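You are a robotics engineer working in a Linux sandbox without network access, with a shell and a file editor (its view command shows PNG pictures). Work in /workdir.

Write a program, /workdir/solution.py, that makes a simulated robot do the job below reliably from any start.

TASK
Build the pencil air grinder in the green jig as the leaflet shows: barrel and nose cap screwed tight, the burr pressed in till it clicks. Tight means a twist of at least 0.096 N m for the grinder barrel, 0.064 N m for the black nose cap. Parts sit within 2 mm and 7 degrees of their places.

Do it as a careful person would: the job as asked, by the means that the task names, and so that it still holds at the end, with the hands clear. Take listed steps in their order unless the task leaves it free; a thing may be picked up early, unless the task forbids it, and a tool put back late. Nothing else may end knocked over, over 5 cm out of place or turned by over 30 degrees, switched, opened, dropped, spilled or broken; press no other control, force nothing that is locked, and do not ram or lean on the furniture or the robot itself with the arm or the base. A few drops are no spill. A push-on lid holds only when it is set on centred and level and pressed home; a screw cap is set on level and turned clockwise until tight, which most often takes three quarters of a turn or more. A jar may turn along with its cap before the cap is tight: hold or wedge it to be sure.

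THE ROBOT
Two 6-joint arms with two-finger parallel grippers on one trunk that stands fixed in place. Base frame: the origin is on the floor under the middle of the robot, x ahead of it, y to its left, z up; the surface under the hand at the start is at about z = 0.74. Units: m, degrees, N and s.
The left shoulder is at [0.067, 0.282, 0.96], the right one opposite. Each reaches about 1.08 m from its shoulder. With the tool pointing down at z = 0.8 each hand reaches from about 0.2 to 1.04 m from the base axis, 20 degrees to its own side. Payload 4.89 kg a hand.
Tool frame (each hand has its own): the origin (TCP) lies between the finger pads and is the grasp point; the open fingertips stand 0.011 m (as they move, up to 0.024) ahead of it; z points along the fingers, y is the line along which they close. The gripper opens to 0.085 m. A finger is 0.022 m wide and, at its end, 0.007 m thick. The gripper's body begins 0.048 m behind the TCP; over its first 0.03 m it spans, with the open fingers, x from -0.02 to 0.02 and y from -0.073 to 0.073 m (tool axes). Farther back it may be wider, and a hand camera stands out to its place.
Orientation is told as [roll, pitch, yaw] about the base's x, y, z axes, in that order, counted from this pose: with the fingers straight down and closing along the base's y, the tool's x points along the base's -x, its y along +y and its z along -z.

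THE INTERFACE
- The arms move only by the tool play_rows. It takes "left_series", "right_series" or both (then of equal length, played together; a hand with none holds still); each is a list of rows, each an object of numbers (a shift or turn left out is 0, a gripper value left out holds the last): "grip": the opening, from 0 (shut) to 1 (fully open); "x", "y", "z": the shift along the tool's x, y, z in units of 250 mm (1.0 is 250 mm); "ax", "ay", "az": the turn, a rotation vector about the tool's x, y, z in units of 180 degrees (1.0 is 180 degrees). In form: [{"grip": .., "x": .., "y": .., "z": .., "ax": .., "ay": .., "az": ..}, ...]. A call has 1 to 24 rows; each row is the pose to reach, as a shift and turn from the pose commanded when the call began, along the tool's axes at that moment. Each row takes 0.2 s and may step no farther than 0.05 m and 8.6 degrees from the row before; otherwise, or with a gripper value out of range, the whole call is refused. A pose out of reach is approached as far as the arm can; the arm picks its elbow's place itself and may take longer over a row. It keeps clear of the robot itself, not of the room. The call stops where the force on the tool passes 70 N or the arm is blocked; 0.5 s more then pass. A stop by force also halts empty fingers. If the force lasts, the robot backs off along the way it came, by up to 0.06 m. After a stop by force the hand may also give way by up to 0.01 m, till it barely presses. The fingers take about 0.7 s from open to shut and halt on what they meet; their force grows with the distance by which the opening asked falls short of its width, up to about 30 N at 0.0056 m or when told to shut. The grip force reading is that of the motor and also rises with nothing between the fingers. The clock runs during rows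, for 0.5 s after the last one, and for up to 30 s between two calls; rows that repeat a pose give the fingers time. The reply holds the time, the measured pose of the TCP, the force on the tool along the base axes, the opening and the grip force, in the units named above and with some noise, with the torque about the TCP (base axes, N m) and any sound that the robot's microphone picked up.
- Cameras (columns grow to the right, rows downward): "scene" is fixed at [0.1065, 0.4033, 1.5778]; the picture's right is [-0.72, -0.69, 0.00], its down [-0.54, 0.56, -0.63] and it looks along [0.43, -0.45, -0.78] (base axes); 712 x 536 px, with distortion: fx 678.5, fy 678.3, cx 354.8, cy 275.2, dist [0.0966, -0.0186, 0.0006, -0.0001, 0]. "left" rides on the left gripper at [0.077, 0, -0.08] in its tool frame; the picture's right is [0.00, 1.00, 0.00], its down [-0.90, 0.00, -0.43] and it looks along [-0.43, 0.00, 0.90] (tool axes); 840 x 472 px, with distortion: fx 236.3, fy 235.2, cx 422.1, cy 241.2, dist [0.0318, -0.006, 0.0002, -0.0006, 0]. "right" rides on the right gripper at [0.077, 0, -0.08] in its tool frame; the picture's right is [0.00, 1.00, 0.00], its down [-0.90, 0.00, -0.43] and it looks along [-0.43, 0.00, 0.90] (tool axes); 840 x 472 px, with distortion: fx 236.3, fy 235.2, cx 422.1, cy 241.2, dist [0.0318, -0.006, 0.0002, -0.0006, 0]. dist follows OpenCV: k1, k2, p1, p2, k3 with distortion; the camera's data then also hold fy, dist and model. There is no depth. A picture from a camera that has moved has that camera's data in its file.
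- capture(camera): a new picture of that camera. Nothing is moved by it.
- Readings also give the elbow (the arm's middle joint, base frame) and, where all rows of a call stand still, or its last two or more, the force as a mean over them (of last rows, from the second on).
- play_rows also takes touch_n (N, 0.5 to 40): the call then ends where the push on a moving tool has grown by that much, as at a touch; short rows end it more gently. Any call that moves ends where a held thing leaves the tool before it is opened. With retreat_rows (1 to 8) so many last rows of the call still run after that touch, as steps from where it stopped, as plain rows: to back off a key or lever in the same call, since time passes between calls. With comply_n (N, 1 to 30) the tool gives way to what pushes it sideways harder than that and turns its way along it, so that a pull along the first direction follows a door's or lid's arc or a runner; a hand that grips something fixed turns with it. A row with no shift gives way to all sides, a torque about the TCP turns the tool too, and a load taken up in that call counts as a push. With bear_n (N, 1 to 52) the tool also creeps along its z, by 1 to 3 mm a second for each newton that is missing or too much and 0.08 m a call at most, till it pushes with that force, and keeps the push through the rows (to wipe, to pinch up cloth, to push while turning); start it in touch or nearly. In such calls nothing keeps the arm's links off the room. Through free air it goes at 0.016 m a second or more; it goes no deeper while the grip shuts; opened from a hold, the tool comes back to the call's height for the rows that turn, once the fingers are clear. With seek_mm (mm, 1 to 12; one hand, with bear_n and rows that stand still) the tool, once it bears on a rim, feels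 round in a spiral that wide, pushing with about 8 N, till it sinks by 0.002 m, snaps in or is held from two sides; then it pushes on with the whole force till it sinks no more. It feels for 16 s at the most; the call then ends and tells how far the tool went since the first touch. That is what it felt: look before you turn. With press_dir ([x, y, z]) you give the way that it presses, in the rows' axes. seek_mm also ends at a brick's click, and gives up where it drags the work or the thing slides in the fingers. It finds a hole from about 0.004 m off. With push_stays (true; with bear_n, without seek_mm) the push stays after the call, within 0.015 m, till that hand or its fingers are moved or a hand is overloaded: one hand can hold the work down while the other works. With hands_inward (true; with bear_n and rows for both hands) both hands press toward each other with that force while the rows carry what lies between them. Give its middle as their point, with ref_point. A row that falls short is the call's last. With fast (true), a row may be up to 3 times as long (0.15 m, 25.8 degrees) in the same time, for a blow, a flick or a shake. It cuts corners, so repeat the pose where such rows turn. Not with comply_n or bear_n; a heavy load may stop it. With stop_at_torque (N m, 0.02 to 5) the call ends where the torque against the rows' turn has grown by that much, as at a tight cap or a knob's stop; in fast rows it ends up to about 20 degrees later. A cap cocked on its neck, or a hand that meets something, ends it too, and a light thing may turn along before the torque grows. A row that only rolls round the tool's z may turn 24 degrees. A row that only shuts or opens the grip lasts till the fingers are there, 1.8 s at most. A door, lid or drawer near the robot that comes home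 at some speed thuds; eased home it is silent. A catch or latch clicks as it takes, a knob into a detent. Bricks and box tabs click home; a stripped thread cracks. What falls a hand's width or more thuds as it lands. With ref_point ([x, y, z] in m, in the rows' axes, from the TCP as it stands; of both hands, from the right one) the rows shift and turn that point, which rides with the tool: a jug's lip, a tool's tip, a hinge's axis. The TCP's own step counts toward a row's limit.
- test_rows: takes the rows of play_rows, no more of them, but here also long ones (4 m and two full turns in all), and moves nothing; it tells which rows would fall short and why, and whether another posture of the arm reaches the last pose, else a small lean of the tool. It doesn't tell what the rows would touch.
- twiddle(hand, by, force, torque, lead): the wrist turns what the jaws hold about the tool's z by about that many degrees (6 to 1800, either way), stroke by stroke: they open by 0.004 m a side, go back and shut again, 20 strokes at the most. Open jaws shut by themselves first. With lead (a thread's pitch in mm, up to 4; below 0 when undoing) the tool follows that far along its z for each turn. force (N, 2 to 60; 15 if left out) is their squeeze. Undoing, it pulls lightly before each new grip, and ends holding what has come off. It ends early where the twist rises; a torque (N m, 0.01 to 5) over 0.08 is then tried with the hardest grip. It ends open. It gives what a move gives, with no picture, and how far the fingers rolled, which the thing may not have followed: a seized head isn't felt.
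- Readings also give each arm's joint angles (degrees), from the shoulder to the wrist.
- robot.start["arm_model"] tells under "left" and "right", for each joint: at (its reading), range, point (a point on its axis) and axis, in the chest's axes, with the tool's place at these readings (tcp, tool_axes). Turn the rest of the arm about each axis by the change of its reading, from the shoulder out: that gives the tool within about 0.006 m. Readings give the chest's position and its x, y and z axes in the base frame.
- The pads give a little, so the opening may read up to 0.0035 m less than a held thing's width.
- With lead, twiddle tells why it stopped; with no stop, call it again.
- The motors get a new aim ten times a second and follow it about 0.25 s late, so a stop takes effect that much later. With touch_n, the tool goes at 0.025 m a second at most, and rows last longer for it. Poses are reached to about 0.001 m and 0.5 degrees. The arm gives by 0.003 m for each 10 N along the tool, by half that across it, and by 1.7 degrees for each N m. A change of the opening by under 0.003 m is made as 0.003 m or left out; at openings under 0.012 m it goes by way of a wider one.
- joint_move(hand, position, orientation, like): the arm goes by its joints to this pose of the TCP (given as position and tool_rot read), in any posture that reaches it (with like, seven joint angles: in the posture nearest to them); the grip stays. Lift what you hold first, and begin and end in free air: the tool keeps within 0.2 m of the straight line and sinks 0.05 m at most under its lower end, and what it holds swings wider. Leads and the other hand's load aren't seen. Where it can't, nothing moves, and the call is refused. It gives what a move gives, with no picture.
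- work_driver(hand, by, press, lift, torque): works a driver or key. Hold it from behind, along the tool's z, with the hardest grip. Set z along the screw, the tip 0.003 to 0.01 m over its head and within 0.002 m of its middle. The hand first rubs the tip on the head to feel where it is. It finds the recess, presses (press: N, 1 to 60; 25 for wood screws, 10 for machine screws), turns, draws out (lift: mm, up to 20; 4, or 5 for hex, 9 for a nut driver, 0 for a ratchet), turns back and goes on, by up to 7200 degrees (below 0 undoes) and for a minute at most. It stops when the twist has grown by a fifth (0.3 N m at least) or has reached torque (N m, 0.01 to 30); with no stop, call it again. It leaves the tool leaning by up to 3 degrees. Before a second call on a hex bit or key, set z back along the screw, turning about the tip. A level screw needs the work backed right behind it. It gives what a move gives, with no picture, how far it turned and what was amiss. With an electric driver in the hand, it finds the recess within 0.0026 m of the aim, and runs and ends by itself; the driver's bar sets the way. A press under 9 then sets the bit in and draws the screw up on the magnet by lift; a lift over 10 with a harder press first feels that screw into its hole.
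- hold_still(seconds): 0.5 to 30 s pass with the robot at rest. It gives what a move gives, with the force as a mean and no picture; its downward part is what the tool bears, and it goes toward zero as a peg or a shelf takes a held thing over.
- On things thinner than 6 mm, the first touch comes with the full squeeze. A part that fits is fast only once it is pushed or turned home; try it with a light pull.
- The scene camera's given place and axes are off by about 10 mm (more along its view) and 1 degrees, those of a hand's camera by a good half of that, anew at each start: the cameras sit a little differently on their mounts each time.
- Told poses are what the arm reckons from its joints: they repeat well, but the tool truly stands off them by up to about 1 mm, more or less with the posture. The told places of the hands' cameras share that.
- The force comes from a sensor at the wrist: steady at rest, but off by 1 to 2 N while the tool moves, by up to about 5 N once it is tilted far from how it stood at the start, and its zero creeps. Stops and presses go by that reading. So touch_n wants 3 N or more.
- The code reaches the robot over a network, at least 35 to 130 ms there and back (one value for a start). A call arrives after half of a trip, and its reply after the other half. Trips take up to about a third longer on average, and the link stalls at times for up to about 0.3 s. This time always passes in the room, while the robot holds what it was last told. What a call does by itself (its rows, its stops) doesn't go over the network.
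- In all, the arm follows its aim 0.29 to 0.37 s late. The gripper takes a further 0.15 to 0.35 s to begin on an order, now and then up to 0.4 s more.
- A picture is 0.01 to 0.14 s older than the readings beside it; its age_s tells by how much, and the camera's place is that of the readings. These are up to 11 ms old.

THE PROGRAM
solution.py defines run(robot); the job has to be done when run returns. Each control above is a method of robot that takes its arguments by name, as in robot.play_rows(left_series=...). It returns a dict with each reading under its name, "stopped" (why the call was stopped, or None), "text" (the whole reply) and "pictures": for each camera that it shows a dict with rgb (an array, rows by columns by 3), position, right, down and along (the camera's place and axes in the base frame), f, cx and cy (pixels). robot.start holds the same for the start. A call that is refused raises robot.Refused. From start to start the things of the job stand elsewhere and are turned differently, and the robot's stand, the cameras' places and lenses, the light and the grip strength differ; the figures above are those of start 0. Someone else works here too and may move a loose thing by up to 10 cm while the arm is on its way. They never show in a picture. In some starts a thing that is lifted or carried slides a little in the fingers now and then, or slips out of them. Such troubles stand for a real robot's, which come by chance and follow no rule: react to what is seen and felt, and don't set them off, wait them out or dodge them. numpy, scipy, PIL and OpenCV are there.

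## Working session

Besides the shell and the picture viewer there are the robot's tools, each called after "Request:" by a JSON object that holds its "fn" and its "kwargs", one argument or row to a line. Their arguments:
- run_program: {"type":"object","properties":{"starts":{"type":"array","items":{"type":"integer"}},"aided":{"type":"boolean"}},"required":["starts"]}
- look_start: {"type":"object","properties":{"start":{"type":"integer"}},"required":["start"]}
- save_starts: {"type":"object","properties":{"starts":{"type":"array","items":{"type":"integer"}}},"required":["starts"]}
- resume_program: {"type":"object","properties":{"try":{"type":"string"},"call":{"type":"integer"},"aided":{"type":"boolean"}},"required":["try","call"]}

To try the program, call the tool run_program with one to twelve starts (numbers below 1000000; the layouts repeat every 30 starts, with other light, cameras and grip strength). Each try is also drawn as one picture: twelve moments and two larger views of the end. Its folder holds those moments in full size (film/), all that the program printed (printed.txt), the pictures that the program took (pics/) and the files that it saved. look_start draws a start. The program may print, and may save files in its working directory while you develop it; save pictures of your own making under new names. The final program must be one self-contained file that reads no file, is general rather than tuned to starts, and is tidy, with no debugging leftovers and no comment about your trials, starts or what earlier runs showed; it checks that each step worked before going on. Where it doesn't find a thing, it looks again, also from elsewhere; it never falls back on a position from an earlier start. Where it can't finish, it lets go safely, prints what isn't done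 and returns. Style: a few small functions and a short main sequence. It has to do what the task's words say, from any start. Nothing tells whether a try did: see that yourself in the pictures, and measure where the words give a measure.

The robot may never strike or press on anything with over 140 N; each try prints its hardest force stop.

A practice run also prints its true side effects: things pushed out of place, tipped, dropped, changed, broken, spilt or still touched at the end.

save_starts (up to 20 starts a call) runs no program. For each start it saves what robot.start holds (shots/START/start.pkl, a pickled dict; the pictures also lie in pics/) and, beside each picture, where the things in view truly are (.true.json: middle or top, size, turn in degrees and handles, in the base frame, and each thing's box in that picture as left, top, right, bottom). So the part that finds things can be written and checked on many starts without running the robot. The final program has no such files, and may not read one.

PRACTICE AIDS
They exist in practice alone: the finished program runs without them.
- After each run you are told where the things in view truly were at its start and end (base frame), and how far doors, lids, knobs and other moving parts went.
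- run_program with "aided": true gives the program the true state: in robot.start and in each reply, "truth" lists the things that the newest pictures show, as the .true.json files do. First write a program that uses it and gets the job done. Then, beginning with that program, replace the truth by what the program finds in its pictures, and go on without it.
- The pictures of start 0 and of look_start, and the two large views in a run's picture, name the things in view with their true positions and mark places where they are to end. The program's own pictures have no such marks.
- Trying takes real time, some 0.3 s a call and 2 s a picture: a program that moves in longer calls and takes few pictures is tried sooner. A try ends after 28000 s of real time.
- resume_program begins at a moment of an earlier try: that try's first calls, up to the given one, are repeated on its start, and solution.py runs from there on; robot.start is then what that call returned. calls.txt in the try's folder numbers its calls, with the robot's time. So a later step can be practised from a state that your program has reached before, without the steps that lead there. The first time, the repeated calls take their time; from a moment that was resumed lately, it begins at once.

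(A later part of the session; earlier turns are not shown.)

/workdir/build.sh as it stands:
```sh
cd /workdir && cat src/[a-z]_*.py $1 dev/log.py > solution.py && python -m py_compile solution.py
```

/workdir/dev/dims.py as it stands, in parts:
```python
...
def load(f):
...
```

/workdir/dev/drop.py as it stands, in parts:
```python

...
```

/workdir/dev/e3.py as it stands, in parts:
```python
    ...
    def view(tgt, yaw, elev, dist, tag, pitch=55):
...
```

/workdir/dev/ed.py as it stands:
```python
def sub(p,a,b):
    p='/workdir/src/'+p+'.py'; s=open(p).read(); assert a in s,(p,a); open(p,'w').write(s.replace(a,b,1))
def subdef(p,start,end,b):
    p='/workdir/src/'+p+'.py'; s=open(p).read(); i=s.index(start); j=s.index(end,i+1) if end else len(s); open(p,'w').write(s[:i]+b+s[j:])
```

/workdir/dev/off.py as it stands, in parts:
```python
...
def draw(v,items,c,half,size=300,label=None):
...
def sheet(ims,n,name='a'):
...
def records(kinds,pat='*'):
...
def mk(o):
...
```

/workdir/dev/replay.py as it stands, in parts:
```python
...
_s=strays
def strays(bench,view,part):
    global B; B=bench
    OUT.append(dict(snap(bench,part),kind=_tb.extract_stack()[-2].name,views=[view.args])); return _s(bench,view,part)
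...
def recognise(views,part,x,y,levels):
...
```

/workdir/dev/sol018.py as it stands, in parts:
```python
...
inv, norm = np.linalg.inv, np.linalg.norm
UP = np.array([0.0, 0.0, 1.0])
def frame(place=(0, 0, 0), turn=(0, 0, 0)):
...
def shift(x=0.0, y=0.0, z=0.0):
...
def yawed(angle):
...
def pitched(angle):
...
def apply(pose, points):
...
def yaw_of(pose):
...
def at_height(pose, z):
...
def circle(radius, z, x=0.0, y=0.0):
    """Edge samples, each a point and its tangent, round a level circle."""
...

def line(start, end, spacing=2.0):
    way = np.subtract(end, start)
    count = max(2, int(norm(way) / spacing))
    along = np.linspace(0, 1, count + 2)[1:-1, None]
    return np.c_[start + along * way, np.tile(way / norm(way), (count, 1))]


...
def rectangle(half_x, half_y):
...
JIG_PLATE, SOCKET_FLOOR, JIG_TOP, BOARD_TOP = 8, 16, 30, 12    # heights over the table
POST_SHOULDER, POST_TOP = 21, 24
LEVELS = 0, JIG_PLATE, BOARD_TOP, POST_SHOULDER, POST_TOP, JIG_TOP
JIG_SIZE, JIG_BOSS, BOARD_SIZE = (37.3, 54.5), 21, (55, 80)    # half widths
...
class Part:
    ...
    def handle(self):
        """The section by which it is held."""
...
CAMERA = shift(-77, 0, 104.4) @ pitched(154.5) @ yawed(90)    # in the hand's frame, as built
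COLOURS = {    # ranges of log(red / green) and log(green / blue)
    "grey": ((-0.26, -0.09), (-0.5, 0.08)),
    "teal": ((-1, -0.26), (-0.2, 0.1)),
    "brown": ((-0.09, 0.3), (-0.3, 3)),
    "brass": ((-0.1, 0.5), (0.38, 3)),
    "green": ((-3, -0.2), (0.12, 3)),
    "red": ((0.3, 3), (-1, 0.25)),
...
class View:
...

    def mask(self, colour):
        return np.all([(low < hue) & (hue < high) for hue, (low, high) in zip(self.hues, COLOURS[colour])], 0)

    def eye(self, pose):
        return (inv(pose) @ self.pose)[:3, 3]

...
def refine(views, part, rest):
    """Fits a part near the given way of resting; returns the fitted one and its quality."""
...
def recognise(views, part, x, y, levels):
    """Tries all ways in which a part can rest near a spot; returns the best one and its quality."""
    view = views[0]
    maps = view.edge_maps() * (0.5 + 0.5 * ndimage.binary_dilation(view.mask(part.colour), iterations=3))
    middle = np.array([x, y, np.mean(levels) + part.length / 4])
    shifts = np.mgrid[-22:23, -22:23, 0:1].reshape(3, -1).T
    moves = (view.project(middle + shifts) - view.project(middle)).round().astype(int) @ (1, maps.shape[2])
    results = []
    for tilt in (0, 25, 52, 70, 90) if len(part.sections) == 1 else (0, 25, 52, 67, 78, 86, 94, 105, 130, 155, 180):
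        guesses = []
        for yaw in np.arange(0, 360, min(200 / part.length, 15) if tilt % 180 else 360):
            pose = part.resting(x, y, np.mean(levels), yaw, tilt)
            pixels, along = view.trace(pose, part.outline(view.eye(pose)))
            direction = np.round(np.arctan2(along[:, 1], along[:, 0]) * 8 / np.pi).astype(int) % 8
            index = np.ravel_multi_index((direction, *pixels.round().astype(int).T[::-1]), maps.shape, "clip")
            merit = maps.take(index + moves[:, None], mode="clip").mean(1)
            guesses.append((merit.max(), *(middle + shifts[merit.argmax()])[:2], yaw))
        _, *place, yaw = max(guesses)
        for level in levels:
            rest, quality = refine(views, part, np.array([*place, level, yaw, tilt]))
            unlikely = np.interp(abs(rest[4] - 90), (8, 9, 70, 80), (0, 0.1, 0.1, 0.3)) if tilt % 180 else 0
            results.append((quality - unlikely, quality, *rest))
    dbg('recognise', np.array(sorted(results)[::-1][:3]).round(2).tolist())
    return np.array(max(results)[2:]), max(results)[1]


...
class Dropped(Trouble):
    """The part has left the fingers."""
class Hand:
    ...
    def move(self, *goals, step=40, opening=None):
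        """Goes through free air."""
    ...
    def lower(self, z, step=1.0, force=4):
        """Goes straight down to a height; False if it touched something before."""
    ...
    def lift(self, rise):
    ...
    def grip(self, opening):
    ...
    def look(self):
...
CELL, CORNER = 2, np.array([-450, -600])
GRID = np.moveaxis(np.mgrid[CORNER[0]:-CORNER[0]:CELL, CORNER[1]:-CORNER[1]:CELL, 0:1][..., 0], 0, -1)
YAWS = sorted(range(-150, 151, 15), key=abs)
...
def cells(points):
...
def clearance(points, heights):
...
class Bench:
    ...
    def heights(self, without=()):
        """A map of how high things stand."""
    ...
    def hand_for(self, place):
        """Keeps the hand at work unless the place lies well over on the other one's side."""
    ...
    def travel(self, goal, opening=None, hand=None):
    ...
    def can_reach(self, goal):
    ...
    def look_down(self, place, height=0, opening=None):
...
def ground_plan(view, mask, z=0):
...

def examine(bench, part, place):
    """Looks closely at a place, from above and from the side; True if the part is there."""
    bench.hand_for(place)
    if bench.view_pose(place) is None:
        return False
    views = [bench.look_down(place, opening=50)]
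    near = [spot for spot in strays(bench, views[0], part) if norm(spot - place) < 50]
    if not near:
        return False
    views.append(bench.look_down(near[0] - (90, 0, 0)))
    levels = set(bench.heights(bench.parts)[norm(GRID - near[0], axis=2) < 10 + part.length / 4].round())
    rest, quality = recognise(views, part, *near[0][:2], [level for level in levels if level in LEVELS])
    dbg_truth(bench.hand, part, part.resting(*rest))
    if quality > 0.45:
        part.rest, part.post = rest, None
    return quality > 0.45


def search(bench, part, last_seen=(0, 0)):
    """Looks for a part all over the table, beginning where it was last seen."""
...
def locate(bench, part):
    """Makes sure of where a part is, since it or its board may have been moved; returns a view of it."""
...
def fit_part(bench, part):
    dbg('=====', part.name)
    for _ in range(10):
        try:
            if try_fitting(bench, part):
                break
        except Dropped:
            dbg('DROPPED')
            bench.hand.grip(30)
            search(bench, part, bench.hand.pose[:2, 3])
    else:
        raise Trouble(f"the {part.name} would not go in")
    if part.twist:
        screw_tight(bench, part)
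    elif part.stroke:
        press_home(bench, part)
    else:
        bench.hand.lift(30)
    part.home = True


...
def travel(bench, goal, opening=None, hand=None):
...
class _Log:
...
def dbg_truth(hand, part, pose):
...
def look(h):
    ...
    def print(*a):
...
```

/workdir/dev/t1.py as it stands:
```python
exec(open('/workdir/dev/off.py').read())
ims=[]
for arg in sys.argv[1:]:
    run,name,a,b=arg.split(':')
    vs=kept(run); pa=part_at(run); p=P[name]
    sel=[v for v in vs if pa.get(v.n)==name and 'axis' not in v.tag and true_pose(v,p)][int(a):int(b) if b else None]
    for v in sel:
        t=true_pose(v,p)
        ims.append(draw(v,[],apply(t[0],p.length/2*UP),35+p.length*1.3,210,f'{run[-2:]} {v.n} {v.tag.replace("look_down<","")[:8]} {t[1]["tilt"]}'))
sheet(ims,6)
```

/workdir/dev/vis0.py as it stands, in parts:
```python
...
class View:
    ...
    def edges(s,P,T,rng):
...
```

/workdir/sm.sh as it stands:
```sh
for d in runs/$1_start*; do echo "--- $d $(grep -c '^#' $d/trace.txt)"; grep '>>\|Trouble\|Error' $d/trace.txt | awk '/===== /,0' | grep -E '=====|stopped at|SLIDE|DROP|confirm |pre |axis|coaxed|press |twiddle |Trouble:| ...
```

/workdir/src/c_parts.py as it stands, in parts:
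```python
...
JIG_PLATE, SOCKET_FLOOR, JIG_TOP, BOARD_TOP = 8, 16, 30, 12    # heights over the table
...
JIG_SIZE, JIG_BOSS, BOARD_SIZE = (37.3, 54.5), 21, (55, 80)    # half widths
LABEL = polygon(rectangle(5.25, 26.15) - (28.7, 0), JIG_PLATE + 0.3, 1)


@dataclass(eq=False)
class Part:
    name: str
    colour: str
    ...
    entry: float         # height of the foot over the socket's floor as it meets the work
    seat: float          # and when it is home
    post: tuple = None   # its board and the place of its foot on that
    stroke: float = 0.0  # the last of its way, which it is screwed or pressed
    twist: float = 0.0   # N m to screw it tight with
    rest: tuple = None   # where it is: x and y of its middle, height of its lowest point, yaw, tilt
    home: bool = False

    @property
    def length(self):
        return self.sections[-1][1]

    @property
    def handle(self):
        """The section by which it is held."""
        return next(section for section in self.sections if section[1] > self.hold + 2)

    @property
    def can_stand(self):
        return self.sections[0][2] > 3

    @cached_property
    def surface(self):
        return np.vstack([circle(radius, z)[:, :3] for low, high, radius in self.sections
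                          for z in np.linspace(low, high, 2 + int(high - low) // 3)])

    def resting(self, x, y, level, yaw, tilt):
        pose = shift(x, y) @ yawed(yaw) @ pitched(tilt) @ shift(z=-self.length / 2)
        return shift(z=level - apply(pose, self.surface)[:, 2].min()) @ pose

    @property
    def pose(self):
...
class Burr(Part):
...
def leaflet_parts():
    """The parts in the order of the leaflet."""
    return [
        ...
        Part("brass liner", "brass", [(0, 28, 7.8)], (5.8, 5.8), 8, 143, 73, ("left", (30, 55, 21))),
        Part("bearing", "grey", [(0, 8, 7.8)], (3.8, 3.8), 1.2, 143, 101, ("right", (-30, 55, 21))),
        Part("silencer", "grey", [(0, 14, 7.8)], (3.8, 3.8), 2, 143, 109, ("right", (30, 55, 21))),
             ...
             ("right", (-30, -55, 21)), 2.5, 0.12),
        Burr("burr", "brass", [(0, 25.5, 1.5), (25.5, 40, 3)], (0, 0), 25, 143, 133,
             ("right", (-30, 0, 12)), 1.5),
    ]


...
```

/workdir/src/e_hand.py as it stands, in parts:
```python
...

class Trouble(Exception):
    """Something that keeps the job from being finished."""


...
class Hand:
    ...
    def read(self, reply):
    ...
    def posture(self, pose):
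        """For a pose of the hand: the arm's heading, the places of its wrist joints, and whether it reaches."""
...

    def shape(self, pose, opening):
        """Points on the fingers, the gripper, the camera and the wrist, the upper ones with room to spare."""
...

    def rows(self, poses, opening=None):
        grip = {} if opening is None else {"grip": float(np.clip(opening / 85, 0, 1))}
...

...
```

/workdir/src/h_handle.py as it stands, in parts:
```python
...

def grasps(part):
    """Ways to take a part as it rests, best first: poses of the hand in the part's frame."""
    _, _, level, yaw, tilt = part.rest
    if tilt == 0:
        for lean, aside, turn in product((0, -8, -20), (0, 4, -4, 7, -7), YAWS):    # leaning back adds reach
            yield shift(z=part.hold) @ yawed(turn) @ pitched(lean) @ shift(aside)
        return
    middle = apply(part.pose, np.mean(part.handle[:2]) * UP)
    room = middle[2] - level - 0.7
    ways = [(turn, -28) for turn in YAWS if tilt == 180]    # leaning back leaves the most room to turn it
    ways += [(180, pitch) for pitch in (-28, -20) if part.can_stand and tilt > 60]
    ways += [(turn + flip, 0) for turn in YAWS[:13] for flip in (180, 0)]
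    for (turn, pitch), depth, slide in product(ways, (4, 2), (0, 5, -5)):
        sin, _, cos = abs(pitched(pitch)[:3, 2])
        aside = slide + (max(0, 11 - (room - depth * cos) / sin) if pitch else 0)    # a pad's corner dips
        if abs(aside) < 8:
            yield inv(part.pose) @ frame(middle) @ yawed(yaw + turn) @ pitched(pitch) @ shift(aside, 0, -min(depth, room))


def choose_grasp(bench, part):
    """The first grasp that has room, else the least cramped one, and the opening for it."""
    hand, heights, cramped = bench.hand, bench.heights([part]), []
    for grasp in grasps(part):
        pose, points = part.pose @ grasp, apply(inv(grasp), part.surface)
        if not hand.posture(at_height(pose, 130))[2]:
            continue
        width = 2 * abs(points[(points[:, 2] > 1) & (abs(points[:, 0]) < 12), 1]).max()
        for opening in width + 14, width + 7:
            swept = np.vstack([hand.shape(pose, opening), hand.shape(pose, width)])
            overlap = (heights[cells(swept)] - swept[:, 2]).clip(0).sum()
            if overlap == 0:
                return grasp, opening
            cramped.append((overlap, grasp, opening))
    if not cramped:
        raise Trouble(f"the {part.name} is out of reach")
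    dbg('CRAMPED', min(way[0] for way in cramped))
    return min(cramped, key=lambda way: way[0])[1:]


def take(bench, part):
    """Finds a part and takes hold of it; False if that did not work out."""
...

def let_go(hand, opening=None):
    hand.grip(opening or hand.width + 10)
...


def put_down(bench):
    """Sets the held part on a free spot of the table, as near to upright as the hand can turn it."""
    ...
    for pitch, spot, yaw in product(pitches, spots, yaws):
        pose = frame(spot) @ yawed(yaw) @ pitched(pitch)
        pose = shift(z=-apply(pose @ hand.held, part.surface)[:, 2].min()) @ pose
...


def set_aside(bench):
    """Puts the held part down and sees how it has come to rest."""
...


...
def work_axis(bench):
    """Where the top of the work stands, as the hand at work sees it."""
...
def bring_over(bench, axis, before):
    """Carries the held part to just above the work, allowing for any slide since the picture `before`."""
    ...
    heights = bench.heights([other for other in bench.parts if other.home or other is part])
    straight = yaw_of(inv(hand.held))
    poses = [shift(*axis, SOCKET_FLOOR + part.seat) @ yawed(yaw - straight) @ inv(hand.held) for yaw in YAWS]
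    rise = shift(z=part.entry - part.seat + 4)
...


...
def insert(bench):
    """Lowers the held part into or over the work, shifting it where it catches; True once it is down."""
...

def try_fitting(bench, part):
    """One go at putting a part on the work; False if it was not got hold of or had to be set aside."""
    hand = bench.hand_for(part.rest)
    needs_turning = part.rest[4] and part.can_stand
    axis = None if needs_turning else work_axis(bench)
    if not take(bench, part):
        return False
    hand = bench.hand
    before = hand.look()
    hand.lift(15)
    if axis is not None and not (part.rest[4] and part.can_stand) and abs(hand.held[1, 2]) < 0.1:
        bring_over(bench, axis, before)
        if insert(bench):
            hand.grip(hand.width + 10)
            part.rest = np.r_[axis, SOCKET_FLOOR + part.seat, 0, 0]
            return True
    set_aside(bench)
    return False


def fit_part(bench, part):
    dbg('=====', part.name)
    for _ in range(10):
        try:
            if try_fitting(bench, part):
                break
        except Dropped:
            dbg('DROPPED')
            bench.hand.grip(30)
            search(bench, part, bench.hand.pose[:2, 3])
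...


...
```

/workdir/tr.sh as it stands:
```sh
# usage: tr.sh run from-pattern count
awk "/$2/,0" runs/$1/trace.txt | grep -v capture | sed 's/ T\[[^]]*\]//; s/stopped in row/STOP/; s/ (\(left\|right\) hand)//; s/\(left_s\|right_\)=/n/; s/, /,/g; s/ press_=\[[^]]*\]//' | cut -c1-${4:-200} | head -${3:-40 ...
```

```bash
cd /workdir && sh tr.sh 018_start37 '^#170 ' 6 160; echo; sh tr.sh 018_start54 '^#138 ' 5 160; echo; sh tr.sh 017_start75 '===== inlet' 16 160; echo; sh tr.sh 018_start51 '^#631 ' 7 160; echo;  sh tr.sh 018_start52 '^#425 ' 6 160; echo; sh tr.sh 018_start44 '^#800 ' 11 160;  python dev/t1.py "017_start75:inlet stem:0:6" "018_start45:inlet stem:0:6"
```

```text
#170  n11 touch_=4 t307.6 l [640.3,155.5,789.4] [-0.2,0.0,-0.1] F[-0.4,0.4,0.3] w36.1 g0.0 
#171  n1 t308.9 l [640.4,155.4,789.5] [0.2,0.1,-0.1] F[-0.4,0.4,0.3] w22.1 g29.2 
>> held -0.18 -0.4 22.1
#173  n3 t310.2 l [640.8,156.0,804.0] [0.2,0.1,0.0] F[0.1,0.0,-0.6] w22.1 g29.6 
#174  n9 t312.8 l [716.5,64.2,875.4] [0.0,0.2,0.0] F[-0.2,-0.2,0.1] w26.0 g0.1 
>> DROPPED

#138  n1 t265.1 l [661.7,200.6,789.4] [0.3,0.1,-0.1] F[0.8,-0.1,0.4] w22.1 g40.0 
>> held -0.56 -0.3 22.1
#140  n3 t266.5 l [661.2,200.6,804.3] [0.3,0.1,-0.1] F[0.0,-0.5,-0.9] w22.1 g40.0 
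#141  n8 t268.9 l [629.3,86.8,875.3] [0.0,0.0,-0.1] F[0.9,0.0,0.0] w25.9 g0.1 
>> DROPPED

>> ===== inlet stem
#66  n24 t133.2 r [495.3,-334.4,1033.2] [0.1,0.0,-0.3] F[-0.1,0.3,-0.2] w40.4 g0.1 
#67  n5 t134.9 r [449.0,-399.3,1063.0] [0.0,0.0,-0.3] F[-0.5,-0.4,0.3] w40.4 g0.0 
#68  n24 t140.8 l [804.4,139.9,878.6] [0.0,0.2,0.1] F[0.1,-0.3,0.5] w29.1 g0.1 
#69  n2 t141.9 l [819.3,128.8,870.5] [-0.1,0.1,0.1] F[0.0,0.0,0.6] w29.1 g0.0 
>> confirm [ 0.32 -0.05  0.    1.05 -2.95] 0.58
#71  n15 t145.7 l [748.7,143.6,873.6] [0.2,-28.1,-92.2] F[-1.0,-0.5,0.5] w29.1 g0.0 
#72  n4 t147.2 l [747.9,143.1,804.8] [-0.1,-28.1,-92.1] F[-1.1,-0.3,1.1] w29.1 g0.1 
>> pre [-0.39  0.68  0.    1.93 -0.29] 0.39
>>    truth-est inlet stem [-0.5  0.6 -0.3] tilt 79 78.86 yaw -91.0
#74  n2 t148.4 l [747.6,143.0,798.7] [-0.1,-28.1,-90.6] F[-1.3,-0.4,0.8] w29.1 g0.1 
#75  n9 touch_=4 t150.8 l [747.5,143.4,776.6] [-0.1,-28.1,-90.6] F[-0.9,-0.2,0.8] w29.1 g0.1 
#76  n1 t152.3 l [747.5,143.4,776.5] [-0.1,-28.1,-90.6] F[-0.9,-0.3,0.6] w15.6 g31.8 
>> held -0.4 0.25 15.6
#78  n3 t153.7 l [747.4,143.3,791.5] [-0.1,-28.1,-90.6] F[-1.3,-0.5,-0.4] w15.6 g32.1 
>> put down [-120   30    0] -75 51.08

#631  n4 t1112.0 r [728.5,-60.7,802.3] [0.1,-0.3,50.9] F[-0.3,-0.1,0.7] w56.8 g0.0 
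>> pre [ 0.37 -0.07  0.    0.66  0.57] 0.8
>>    truth-est barrel [ 0.3  0.4 -1. ] tilt 90 88.81 yaw -9.0
#633  n2 t1113.3 r [728.5,-60.4,797.1] [-0.2,0.4,50.9] F[-0.8,-0.3,1.1] w56.8 g0.0 
#634  n11 touch_=4 t1116.2 r [728.6,-60.5,770.7] [-0.2,0.4,50.9] F[-1.0,-0.7,0.9] w56.8 g0.1 
#635  n1 t1118.0 r [728.6,-60.5,771.0] [-0.2,0.4,50.9] F[-1.1,-0.2,1.6] w19.7 g21.5 
>> held 0.02 -0.12 19.7

>> pre [-1.04  0.53  0.   -0.12 -0.06] 0.87
>>    truth-est barrel [ 0.5 -0.5 -0.7] tilt 90 90.76 yaw -152.0
#426  n2 t708.0 r [695.3,-134.2,795.1] [1.5,0.7,-2.2] F[0.0,-0.2,0.3] w85.2 g0.0 
#427  n10 touch_=4 t710.7 r [695.5,-134.1,770.9] [1.5,0.7,-2.2] F[-0.3,0.3,0.2] w85.2 g0.2 
#428  n1 t712.4 r [695.4,-134.3,771.0] [1.4,0.7,-2.2] F[-0.2,0.7,0.3] w19.6 g33.8 
>> held -0.23 -0.26 19.6

>> confirm [ 0.34 -0.49  0.    0.23  1.25] 0.75
#801  n6 t1660.9 r [667.6,-150.7,871.4] [0.1,-0.2,1.4] F[1.1,-0.1,-1.0] w38.9 g0.0 
#802  n4 t1662.5 r [667.3,-151.0,798.5] [0.1,-0.1,1.4] F[1.0,-0.2,-0.7] w38.9 g0.0 
>> pre [ 0.14  0.    0.    0.75 -6.3 ] 0.8
>>    truth-est burr [-0.7  0.1  0.3] tilt 87 86.98 yaw 47.0
#804  n2 t1663.8 r [669.8,-151.6,792.8] [4.0,4.2,2.4] F[1.9,-0.7,0.1] w38.9 g0.0 
#805  n7 touch_=4 t1666.0 r [669.2,-151.9,776.7] [4.0,4.2,2.4] F[1.8,-0.3,0.6] w38.9 g0.1 
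#806  n1 t1667.6 r [669.1,-152.0,777.6] [4.0,4.2,2.4] F[0.7,-0.5,1.6] w6.1 g30.7 
>> held -0.0 -1.0 6.1
#808  n3 t1669.1 r [669.3,-152.1,792.5] [4.0,4.2,2.4] F[0.4,0.0,-1.3] w6.1 g30.4 
>> put down [-120  -30    0] -75 0
```

View /workdir/pics/a.png

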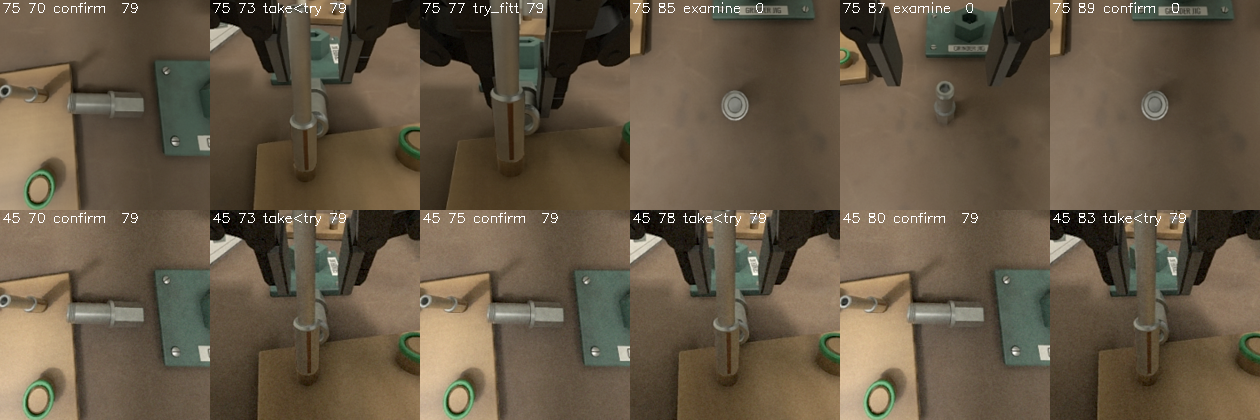

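```bash
cd /workdir && python - <<'E'
exec(open('/workdir/dev/ed.py').read())
subdef('e_hand','    def shape(self','    def rows(','''    def shape(self, pose, *openings):
        """Points on the fingers, the gripper, the camera and the wrist, the upper ones with room to spare."""
        joints = [JOINT + joint for joint in self.posture(pose)[1]]
        return np.vstack([apply(pose, np.vstack([GRIPPER, *map(fingers, openings)])), *joints])

''')
sub('e_hand','''

class Trouble(''','''GRIPPER = np.vstack([turned([(3, 72), (12, 72), (24, 82), (34, 105), (57, 118), (57, 190)]),
                     apply(CAMERA, np.mgrid[-24:25:6, -24:25:6, -30:11:10].reshape(3, -1).T)])
JOINT = turned([(5, -70), (35, -65), (55, -45), (70, 0)])


def fingers(opening):
    gap = opening / 2
    profile = np.array([(11, gap, 0), (11, gap + 7.5, 0), (11, gap + 9, 18), (12, gap + 16, 23),
                        (16, gap + 33, 45), (23, 72, 80)])
    finger = np.linspace(profile[:-1], profile[1:], 6).reshape(-1, 3)
    return np.vstack([finger * (x, y, 1) for x in np.linspace(-1, 1, 9) for y in (-1, 1)])


class Trouble(''')
sub('b_geom','''def line(''','''def turned(profile):
    """Points on a body of revolution, from a list of radii and heights."""
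    return np.vstack([circle(*ring)[::3, :3] for start, end in zip(profile, profile[1:])
                      for ring in np.linspace(start, end, 2 + int(norm(np.subtract(end, start)) / 7))])


def line(''')
sub('c_parts','''    @cached_property
''','''    @property
    def upright(self):
        return abs(self.rest[4]) < 20

    @cached_property
''')
sub('c_parts','Part("bearing", "grey"','Part("bearing", "grey blue"')
sub('c_parts','Burr("burr", "brass"','Burr("burr", "grey brass"')
sub('c_parts','''

@dataclass''','''SCREWS = [circle(4, JIG_PLATE + 1, *corner) for corner in rectangle(29, 46)]


@dataclass''')
sub('c_parts','''JIG_PLATE + 0.3, 1)SCREWS''','''JIG_PLATE + 0.3, 1)
SCREWS''') if '1)SCREWS' in open('/workdir/src/c_parts.py').read() else None
sub('d_view','''    "brass": ((-0.1, 0.5), (0.38, 3)),
''','''    "blue": ((-1, -0.09), (-3, -0.24)),
    "brass": ((-0.1, 0.5), (0.38, 3)),
''')
subdef('d_view','    def mask(','    def eye(','''    def mask(self, colours):
        return np.any([np.all([(low < hue) & (hue < high) for hue, (low, high) in zip(self.hues, COLOURS[name])], 0)
                       for name in colours.split()], 0)

''')
subdef('g_find','def strays(','def examine(','''def unexplained(bench, view, part):
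    """The part of a picture that shows neither another part nor the jig's label, screws or blurred rim."""
    known = np.uint8(view.fingers)
    shapes = [apply(other.pose, other.surface) for other in bench.parts if other is not part and other.rest is not None]
    shapes += [apply(bench.jig, edges[:, :3]) for edges in [LABEL, *SCREWS]]
    for pixels in map(view.project, shapes):
        if abs(pixels).max() < 2000:
            cv2.fillConvexPoly(known, cv2.convexHull(pixels.round().astype(np.int32)), 1)
    teal, brown = (ndimage.binary_dilation(view.mask(colour), iterations=2) for colour in ("teal", "brown"))
    return ~ndimage.binary_dilation(known, iterations=3) & ~(teal & brown)


def strays(bench, view, part):
    """Places where something of the part's colour shows that no known thing accounts for, best first."""
    unknown = unexplained(bench, view, part)
    foreign = ground_plan(view, ~view.mask("brown") & (unknown | view.fingers)) * (norm(GRID, axis=2) > 70)
    on_table = (ndimage.gaussian_filter(foreign, 25 / CELL) < 0.4) & (bench.backdrop == 0)
    merit = ndimage.gaussian_filter(ground_plan(view, view.mask(part.colour) & unknown, 10) * on_table, 8 / CELL)
    peaks = (merit == ndimage.maximum_filter(merit, 50 // CELL)) & (merit > 0.06)
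    peaks &= norm(GRID[..., :2] - view.pose[:2, 3], axis=2) < 300
    dbg('strays', np.c_[GRID[peaks][:, :2], merit[peaks]].round(2).tolist())
    return GRID[peaks][np.argsort(-merit[peaks])]


''')
E
grep -n -A3 '^ARM_GIVE' src/e_hand.py; grep -n -A3 '^LABEL' src/c_parts.py
cat > dev/t4.py <<'E'
exec(open('/workdir/dev/off.py').read())
from collections import defaultdict
def dbg(*a):
    global LAST; LAST=np.array(a[1]).reshape(-1,3)
D=defaultdict(list); F=[]
for o in records(['search','examine']):
    if o.part.colour in('red','green') or 'stem' in o.part.name and o.kind=='examine': continue
    v=mk(o)[0]; strays(o.bench,v,o.part); pl,m=LAST*(1,1,0),LAST[:,2]
    if o.true is None: good=np.zeros(len(m),bool)
    else: good=norm((pl-o.true)[:,:2],axis=1)<12+o.part.length*.7
    vis=o.true is not None and norm((o.true-v.pose[:3,3])[:2])<(250 if o.kind=='search' else 50)
    if vis: D[o.part.name.split()[-1]].append(f'{o.kind[0]}{100*m[good].max(initial=0):.0f}/{100*m[~good].max(initial=0):.0f}')
    for p,x in zip(pl[~good],m[~good]):
        F.append((x,draw(v,[],p+(0,0,10),40,126,f'{x:.2f} {o.part.name[:4]} {o.id[3:5]}')))
for k,v in D.items(): print(k,' '.join(v))
print(len(F)); F.sort(key=lambda f:-f[0]); sheet([f[1] for f in F[::max(1,len(F)//40)]][:50],10)
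E
python dev/t4.py
```

```text
6:ARM_GIVE = 0.35    # mm for each newton
7-GRIPPER = np.vstack([turned([(3, 72), (12, 72), (24, 82), (34, 105), (57, 118), (57, 190)]),
8-                     apply(CAMERA, np.mgrid[-24:25:6, -24:25:6, -30:11:10].reshape(3, -1).T)])
9-JOINT = turned([(5, -70), (35, -65), (55, -45), (70, 0)])
8:LABEL = polygon(rectangle(5.25, 26.15) - (28.7, 0), JIG_PLATE + 0.3, 1)
9-SCREWS = [circle(4, JIG_PLATE + 1, *corner) for corner in rectangle(29, 46)]
10-
11-
stem s80/0 s80/0 s75/0 s76/0 s77/0 s77/0 s80/0 s74/0 s74/0 s67/0 s75/0 s79/0 s60/0 s0/0 s0/0 s75/0 s78/0 s69/0 s76/0 s70/0 s70/0 s68/0 s76/0 s74/0 s75/0
sleeve s47/16 e38/0 s39/0 e33/0 s67/0 e67/0 s62/0 e64/0 e65/0 e29/0 s69/0 e64/0 e60/0 e33/0 s35/0 e32/0 s71/0 e67/0 e66/0 e32/0 s69/0 e67/0 e40/0 s26/0 e28/19 s32/0 e31/0 s20/0 s27/0 e21/0 s21/0 s28/0 e22/0 s59/0 s34/0 e24/0 s34/0 s0/0 s0/0 s7/0 s15/0 s0/0 s10/0 s0/0 s10/0 s8/0 s0/0 s0/0
rotor s32/0 e22/0 s23/0 s0/0 s0/0 s25/0 s26/31 e21/0 s17/20 s0/0 s0/0 s0/0 s42/0 e45/0 s49/0 e46/0 s43/0 e35/0 s25/0 s18/0 s18/0 s12/0 s13/0
liner s63/0 e64/0 e62/24 e22/26 s34/20 e19/18 s48/0 e24/7 s44/0 e26/13
silencer s51/0 e45/0 s50/0 e41/0 s52/0 e49/0
cap s52/0 e50/0 e51/0 e50/0 s52/0 e49/0
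burr s17/17 e18/13 s15/21 e18/15 s18/22 e17/18 e16/21 s20/23 s25/19 e23/25 s15/0 e16/0
bearing s40/0 s40/0 e37/0 s0/0 s41/0 s41/0 s0/0 s0/0 s43/0 e36/0 s51/0 s34/0 e30/0 e29/0 e37/0 s42/0 e38/0 s43/0 e40/0 s29/0 s0/0 s0/0 s31/0 e28/0 e32/0 s38/0 s36/0 s38/0 s41/0 s45/0 s0/0 s0/0 s37/0 e35/0
barrel s82/0 e77/0 e80/0 e43/0 s67/0 e60/0 e80/0 e60/0
77
```

View /workdir/pics/a.png

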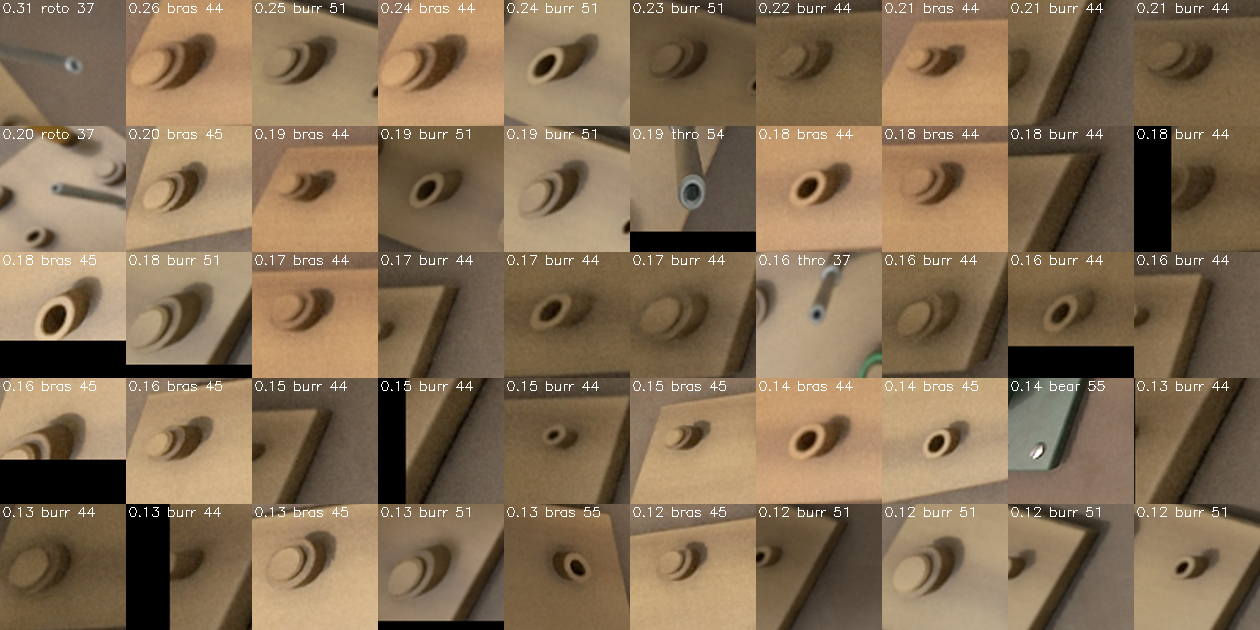

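```bash
cd /workdir && cat > dev/t5.py <<'E'
exec(open('/workdir/dev/off.py').read())
from collections import defaultdict
def dbg(*a):
    global LAST; LAST=np.array(a[1]).reshape(-1,3)
R=[o for o in records(['search','examine']) if 'brass' in o.part.colour]
for th in .44,.5,.56:
  COLOURS['brass']=((-.1,.5),(th,3)); D=defaultdict(list)
  for o in R:
    v=mk(o)[0]; strays(o.bench,v,o.part); pl,m=LAST*(1,1,0),LAST[:,2]
    if o.true is None: continue
    good=norm((pl-o.true)[:,:2],axis=1)<12+o.part.length*.7
    if norm((o.true-v.pose[:3,3])[:2])<(250 if o.kind=='search' else 50): D[o.part.name.split()[-1]].append(f'{o.kind[0]}{100*m[good].max(initial=0):.0f}/{100*m[~good].max(initial=0):.0f}')
  for k,v in D.items(): print(th,k,' '.join(v))
E
python dev/t5.py
```

```text
0.44 liner s60/0 e61/0 e58/19 e14/18 s29/18 e15/15 s41/0 e20/0 s39/0 e18/11
0.44 burr s15/7 e16/0 s13/0 e16/0 s13/14 e16/7 e15/13 s20/13 s22/12 e21/20 s12/0 e14/0
0.5 liner s54/0 e58/0 e55/13 e12/14 s26/11 e14/11 s38/0 e16/0 s35/0 e14/7
0.5 burr s12/0 e14/0 s10/0 e14/0 s11/9 e14/7 e15/8 s20/7 s21/0 e21/9 s11/0 e14/0
0.56 liner s50/0 e54/0 e47/7 e9/8 s23/8 e10/10 s34/0 e14/0 s31/0 e12/0
0.56 burr s10/0 e13/0 s7/0 e11/0 s9/0 e12/7 e14/0 s20/0 s20/0 e20/7 s11/0 e13/0
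```

```bash
cd /workdir && python - <<'E'
exec(open('/workdir/dev/ed.py').read())
sub('d_view','(0.38, 3)','(0.48, 3)')
subdef('h_handle','def grasps(','def let_go(','''def grasps(part):
    """Poses of the hand for taking a part as it rests, best first. Leaning back adds reach, and it
    leaves more room to turn a fallen part upright."""
    _, _, level, yaw, tilt = part.rest
    if part.upright:
        for lean, aside, turn in product((0, -8, -20), (0, 4, -4, 7, -7), YAWS):
            yield part.pose @ shift(z=part.hold) @ yawed(turn - yaw) @ pitched(lean) @ shift(aside)
        return
    middle = apply(part.pose, np.mean(part.handle[:2]) * UP)
    room = middle[2] - level - 0.9
    ways = [(turn, LEAN) for turn in YAWS if tilt == 180]
    ways += [(180, lean) for lean in (LEAN, -20) if part.can_stand and tilt > 60]
    ways += [(turn + flip, lean) for lean in (0, -15) for turn in YAWS[:13] for flip in (180, 0)]
    for (turn, lean), depth, slide in product(ways, (4, 2), (0, 5, -5)):
        sin, _, cos = abs(pitched(lean)[:3, 2])
        aside = slide + (max(0, 11 - (room - depth * cos) / sin) if lean else 0)    # a pad's corner dips
        if abs(aside) < 8:
            yield frame(middle) @ yawed(yaw + turn) @ pitched(lean) @ shift(aside, 0, -min(depth, room))


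def choose_grasp(bench, part):
    """The first grasp that has room, else the least cramped one, and the opening for it."""
    hand, heights, cramped = bench.hand, bench.heights([part]), []
    for pose in grasps(part):
        points = apply(inv(pose) @ part.pose, part.surface)
        width = 2 * abs(points[(points[:, 2] > 0) & (abs(points[:, 0]) < 12), 1]).max()
        if width > 75 or not hand.posture(at_height(pose, 130))[2]:
            continue
        for opening in width + 14, width + 7:
            swept = hand.shape(pose, opening, *np.arange(2 * part.handle[2], opening, 12))
            overlap = (heights[cells(swept)] - swept[:, 2]).clip(0).sum()
            if overlap == 0:
                return pose, opening
            cramped.append((overlap, pose, opening))
    if not cramped:
        raise Trouble(f"the {part.name} is out of reach")
    dbg('CRAMPED', min(way[0] for way in cramped))
    return min(cramped, key=lambda way: way[0])[1:]


def take(bench, part):
    """Finds a part and takes hold of it; False if that did not work out."""
    top_view = locate(bench, part)
    hand, seen = bench.hand, part.rest
    pose, opening = choose_grasp(bench, part)
    above = at_height(pose, apply(part.pose, part.surface)[:, 2].max() + 16)
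    bench.travel(above, opening)
    hand.move(above, step=25)
    view = hand.look()
    dbg('pre', *refine([view], part, seen))
    if refine([view], part, seen)[1] < 0.3:
        return False
    part.rest = refine([top_view, view], part, seen)[0]
    dbg_truth(hand, part, part.pose)
    pose = shift(*(part.rest - seen)[:2]) @ pose
    hand.move(at_height(pose, above[2, 3] - 6))
    if not hand.lower(pose[2, 3], 2.5):
        hand.lift(0.7)
    if hand.pose[2, 3] < pose[2, 3] + 2.5:
        hand.grip(0)
    if not 2 * part.handle[2] - 3.6 < hand.width < opening - 3:
        dbg('MISSED')
        let_go(hand, opening)
        return False
    hand.load, hand.held, part.post = part, squared(inv(hand.pose) @ part.pose), None
    dbg('held', hand.held[:3, 3], hand.held[:3, 2], hand.width)
    return True


def squared(held):
    """A part's pose in the hand once the shutting fingers have centred it, if it lay nearly along them."""
    x, y, z = held[:3, 2]
    return held if abs(y) > 0.3 else frame(held[:3, 3] * (1, 0, 1)) @ pitched(np.degrees(np.arctan2(x, z)))


''')
sub('h_handle','''
def grasps(''','''
LEAN = -28    # how far the hand can lean back near the table


def grasps(''')
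subdef('h_handle','def put_down(','def set_aside(','''def free_spots(bench, heights):
    """Places on the table with room round them, the handiest first."""
    room = ndimage.distance_transform_edt(heights == 0, CELL)
    merit = (4 * np.minimum(room, 60) - norm(GRID - (-110, 30 * bench.hand.side, 0), axis=2))[::15, ::15]
    return GRID[::15, ::15].reshape(-1, 3)[np.argsort(-merit, axis=None)[:15]]


def put_down(bench):
    """Sets the held part where it is easy to take again, as near to upright as the hand can turn it."""
    hand, part = bench.hand, bench.hand.load
    heights = bench.heights([part])
    tilt = np.degrees(np.arctan2(hand.held[0, 2], hand.held[2, 2]))
    pitches = [pitch for pitch in -tilt - np.array([0, 90, 102, 114]) if LEAN < pitch < 76 and not hand.held[1, 2]]
    yaws = sorted(YAWS, key=lambda yaw: abs(abs(yaw) - 75 * (abs(tilt) > 30)))
    for pitch, spot, yaw in product(pitches + [0], free_spots(bench, heights), yaws):
        pose = frame(spot) @ yawed(yaw) @ pitched(pitch)
        pose = shift(z=-apply(pose @ hand.held, part.surface)[:, 2].min()) @ pose
        again = frame(spot) @ yawed(yaw + 180 * (tilt > 30)) @ pitched(LEAN * (abs(tilt + pitch) > 30))
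        if all(clearance(hand.shape(way, hand.width + 14), heights - 7 * (heights == 0)) > 0 and bench.can_reach(way)
               for way in (pose, again)):
            break
    dbg('put down', spot, yaw, pitch)
    bench.travel(pose)
    hand.move(shift(z=16) @ pose, step=25)
    hand.lower(pose[2, 3] - 8, force=3)
    middle = apply(hand.pose @ hand.held, part.length / 2 * UP)
    let_go(hand)
    return middle * (1, 1, 0)


''')
sub('h_handle','''    straight = yaw_of(inv(hand.held))
''','')
sub('h_handle','yawed(yaw - straight)','yawed(yaw)')
subdef('h_handle','def try_fitting(','def fit_part(','''def try_fitting(bench, part):
    """One go at putting a part on the work; False if it was not got hold of or had to be set aside."""
    bench.hand_for(part.rest)
    axis = work_axis(bench)
    if not take(bench, part):
        return False
    hand = bench.hand
    before = hand.look()
    hand.lift(15)
    along, across, _ = hand.held[:3, 2]
    if part.upright or (along < 0 and not across and not part.can_stand):
        bring_over(bench, axis, before)
        if insert(bench):
            hand.grip(hand.width + 10)
            part.rest = np.r_[axis, SOCKET_FLOOR + part.seat, 0, 0]
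            return True
    set_aside(bench)
    return False


def lies_home(bench, part):
    """Whether the part is seen in its place on the work."""
    rest = np.r_[0, 0, SOCKET_FLOOR + part.seat + part.stroke, 0, 0]
    views = [bench.look_down(place, rest[2] + part.length, 85) for place in ((-110, 0), (-60, 70))]
    dbg('HOME?', part.name, [round(refine([v], part, rest)[1], 2) for v in views], *refine(views, part, rest))
    return refine(views, part, rest)[1] > 0.5


''')
sub('d_view','''    for tilt in (0, 25, 52, 70, 90) if len(part.sections) == 1 else (0, 25, 52, 67, 78, 86, 94, 105, 130, 155, 180):
''','''    for tilt in (0, 25, 52, 70, 90) if len(part.sections) == 1 else (0, 12, 30, 52, 67, 78, 86, 94, 105, 130, 155, 180):
''')
sub('d_view',"(8, 9, 70, 80), (0, 0.1, 0.1, 0.3)","(8, 9, 79, 83), (0, 0.1, 0.1, 0.3)")
sub('g_find','''    levels = set(bench.heights(bench.parts)[norm(GRID - near[0], axis=2) < 10 + part.length / 4].round())
    rest, quality = recognise(views, part, *near[0][:2], [level for level in levels if level in LEVELS])
''','''    levels = LEVELS & set(bench.heights(bench.parts)[norm(GRID - near[0], axis=2) < 10 + part.length / 4].round())
    if part.post and POST_TOP in levels:
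        levels.add(part.post[1][2])
    rest, quality = recognise(views, part, *near[0][:2], sorted(levels or {0}))
''')
sub('c_parts','LEVELS = 0, JIG_PLATE, BOARD_TOP, POST_SHOULDER, POST_TOP, JIG_TOP','LEVELS = {0, JIG_PLATE, BOARD_TOP, POST_SHOULDER, POST_TOP, JIG_TOP}')
E
grep -n "held\[1, 2\]\|tilted\|sed" src/h_handle.py; grep -B8 -A3 "stopped at" runs/018_start52/trace.txt | awk '/rotor/,0' | grep -m3 -A2 'tilt 0 0.2\|,8[5-9]\.' | cut -c1-170; sh tr.sh 018_start52 '===== rotor' 60 150 | grep -A12 'held' | tail -12;  sh tr.sh 018_start52 '===== burr' 60 150 | grep -A12 'held' | tail -12
```

```text
100:    pitches = [pitch for pitch in -tilt - np.array([0, 90, 102, 114]) if LEAN < pitch < 76 and not hand.held[1, 2]]
#285  n3 t467.5 l [699.5,104.4,782.1] [-0.1,1.2,120.5] F[-0.6,-0.3,0.3] w6.8 g34.1 
#286  n21 t472.5 l [611.5,39.1,912.3] [5.8,88.8,51.0] F[-2.0,3.8,4.3] w6.8 g33.6 
>>    truth-est rotor [-1.6 -1.2  0.3] tilt 3 0.12 yaw -102.0
#287  n4 t474.0 l [611.5,38.4,887.9] [7.2,88.8,52.4] F[-2.6,3.9,3.9] w6.8 g34.0 
#288  n1 t474.9 l [611.5,38.4,888.1] [7.3,88.8,52.5] F[-2.6,4.2,3.7] w6.8 g33.4 
#289  n11 touch_=3 t477.8 l [611.9,38.5,881.5] [7.6,88.8,52.8] F[-2.0,4.0,4.5] w6.8 g33.4 
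#290  n1 touch_=3 t478.7 l [611.9,38.5,880.8] [7.4,88.8,52.6] F[-2.3,3.8,4.2] w6.8 g33.7 
#291  n7 touch_=3 t480.5 l [611.7,38.2,877.8] [7.4,88.8,52.6] F[-1.9,4.1,5.2] w6.8 g33.2 STOP 6: touch
>> stopped at 67.1
#292  n1 t481.8 l [611.7,38.2,877.8] [7.4,88.8,52.6] F[-1.9,3.9,4.2] w16.8 g0.0 
#293  n5 t483.5 l [612.3,38.4,907.4] [7.3,88.8,52.5] F[-2.3,4.2,3.4] w16.8 g0.0 
>> ===== brass liner
#545  n3 t1105.5 r [536.9,-138.8,791.4] [0.2,-1.4,-126.3] F[0.2,0.2,-0.5] w6.0 g32.2 
#546  n21 t1110.5 r [608.4,8.0,951.1] [1.6,84.1,-58.5] F[-1.8,-2.3,-2.4] w6.0 g32.9 
>>    truth-est burr [ 0.5  0.7 -0.9] tilt 1 0.29 yaw -61.0
#547  n3 t1111.8 r [608.5,7.9,938.5] [1.0,84.1,-59.1] F[-1.4,-2.0,-2.2] w6.0 g32.7 
#548  n1 t1112.7 r [608.5,7.9,938.6] [1.2,84.1,-59.0] F[-1.5,-2.1,-2.0] w6.0 g32.7 
#549  n10 touch_=3 t1115.4 r [608.0,8.8,932.8] [1.1,84.1,-59.1] F[-1.0,-2.2,-2.1] w6.0 g32.9 
#550  n2 touch_=3 t1116.5 r [608.1,8.7,928.9] [1.3,84.1,-58.9] F[-1.5,-2.3,-1.7] w6.0 g33.1 
#551  n7 touch_=3 t1118.3 r [607.9,9.0,926.1] [1.1,84.1,-59.0] F[-1.4,-2.2,-0.8] w6.0 g32.9 STOP 6: touch
>> stopped at 134.7
#552  n1 t1119.4 r [607.9,9.0,926.1] [1.1,84.1,-59.0] F[-1.6,-2.3,-1.7] w16.0 g0.0 
#553  n5 t1121.1 r [607.7,8.8,955.6] [1.2,84.1,-58.9] F[-1.3,-2.1,-2.3] w16.0 g0.2 
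#554  n18 t1126.0 r [598.5,29.3,964.9] [0.0,0.1,0.1] F[0.2,0.5,0.1] w0.0 g27.5 
```

```bash
cd /workdir && python - <<'E'
exec(open('/workdir/dev/ed.py').read())
subdef('h_handle','def lies_home(','    if part.twist:\n        screw','''def lies_home(bench, part):
    """Whether the part is seen in its place on the work."""
    rest = np.r_[0, 0, SOCKET_FLOOR + part.seat + part.stroke, 0, 0]
    views = [bench.look_down(place, opening=85) for place in ((-130, 0), (-130, 50 * bench.hand.side))]
    rest, quality = refine(views, part, rest)
    dbg('HOME?', part.name, rest, quality)
    part.rest = rest - (0, 0, part.stroke, 0, 0)
    return quality > 0.55


def recover(bench, part):
    """Looks for a part that has slipped out; True if it has fallen into its place."""
    place = bench.hand.pose[:2, 3]
    let_go(bench.hand, 30)
    if norm(place) < 15 and lies_home(bench, part):
        return True
    search(bench, part, place)
    return False


def fit_part(bench, part):
    dbg('=====', part.name)
    for _ in range(10):
        try:
            if try_fitting(bench, part):
                break
        except Dropped:
            dbg('DROPPED')
            if recover(bench, part):
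                break
    else:
        raise Trouble(f"the {part.name} would not go in")
''')
E
cat >> dev/drop.py <<'E'
_insert = insert; _d2 = {}
def insert(bench):
    h = bench.hand
    if h.load.name not in _d2:
        _d2[h.load.name] = 1
        if _rng[0].random() < 0.2:
            h.lift(_rng[0].uniform(1, 12)); h.grip(h.width + 4); dbg('PUT-ON'); raise Dropped('test')
    return _insert(bench)
E
sed -i 's/< 0.7:/< 0.45:/' dev/drop.py
cat > dev/homes.py <<'E'

_fit = fit_part
def fit_part(bench, part):
    r = part.rest; lies_home(bench, part); part.rest = r
    _fit(bench, part)
    if not part.stroke: r = part.rest; lies_home(bench, part); part.rest = r
def _pre(f):
    def g(bench, part):
        r = part.rest; bench.hand.lift(30); a = bench.hand.aim; lies_home(bench, part); part.rest = r; bench.travel(a, 30); bench.hand.move(a); f(bench, part)
    return g
screw_tight = _pre(screw_tight); press_home = _pre(press_home)
E
sed -i "s/CRAMPED|MISSED'/CRAMPED|MISSED|HOME'/; s/s\/recognise/s\/HOME.*\\\\]\/H\/; s\/recognise/" sm.sh
sh build.sh dev/homes.py
```

```text
(no output)
```

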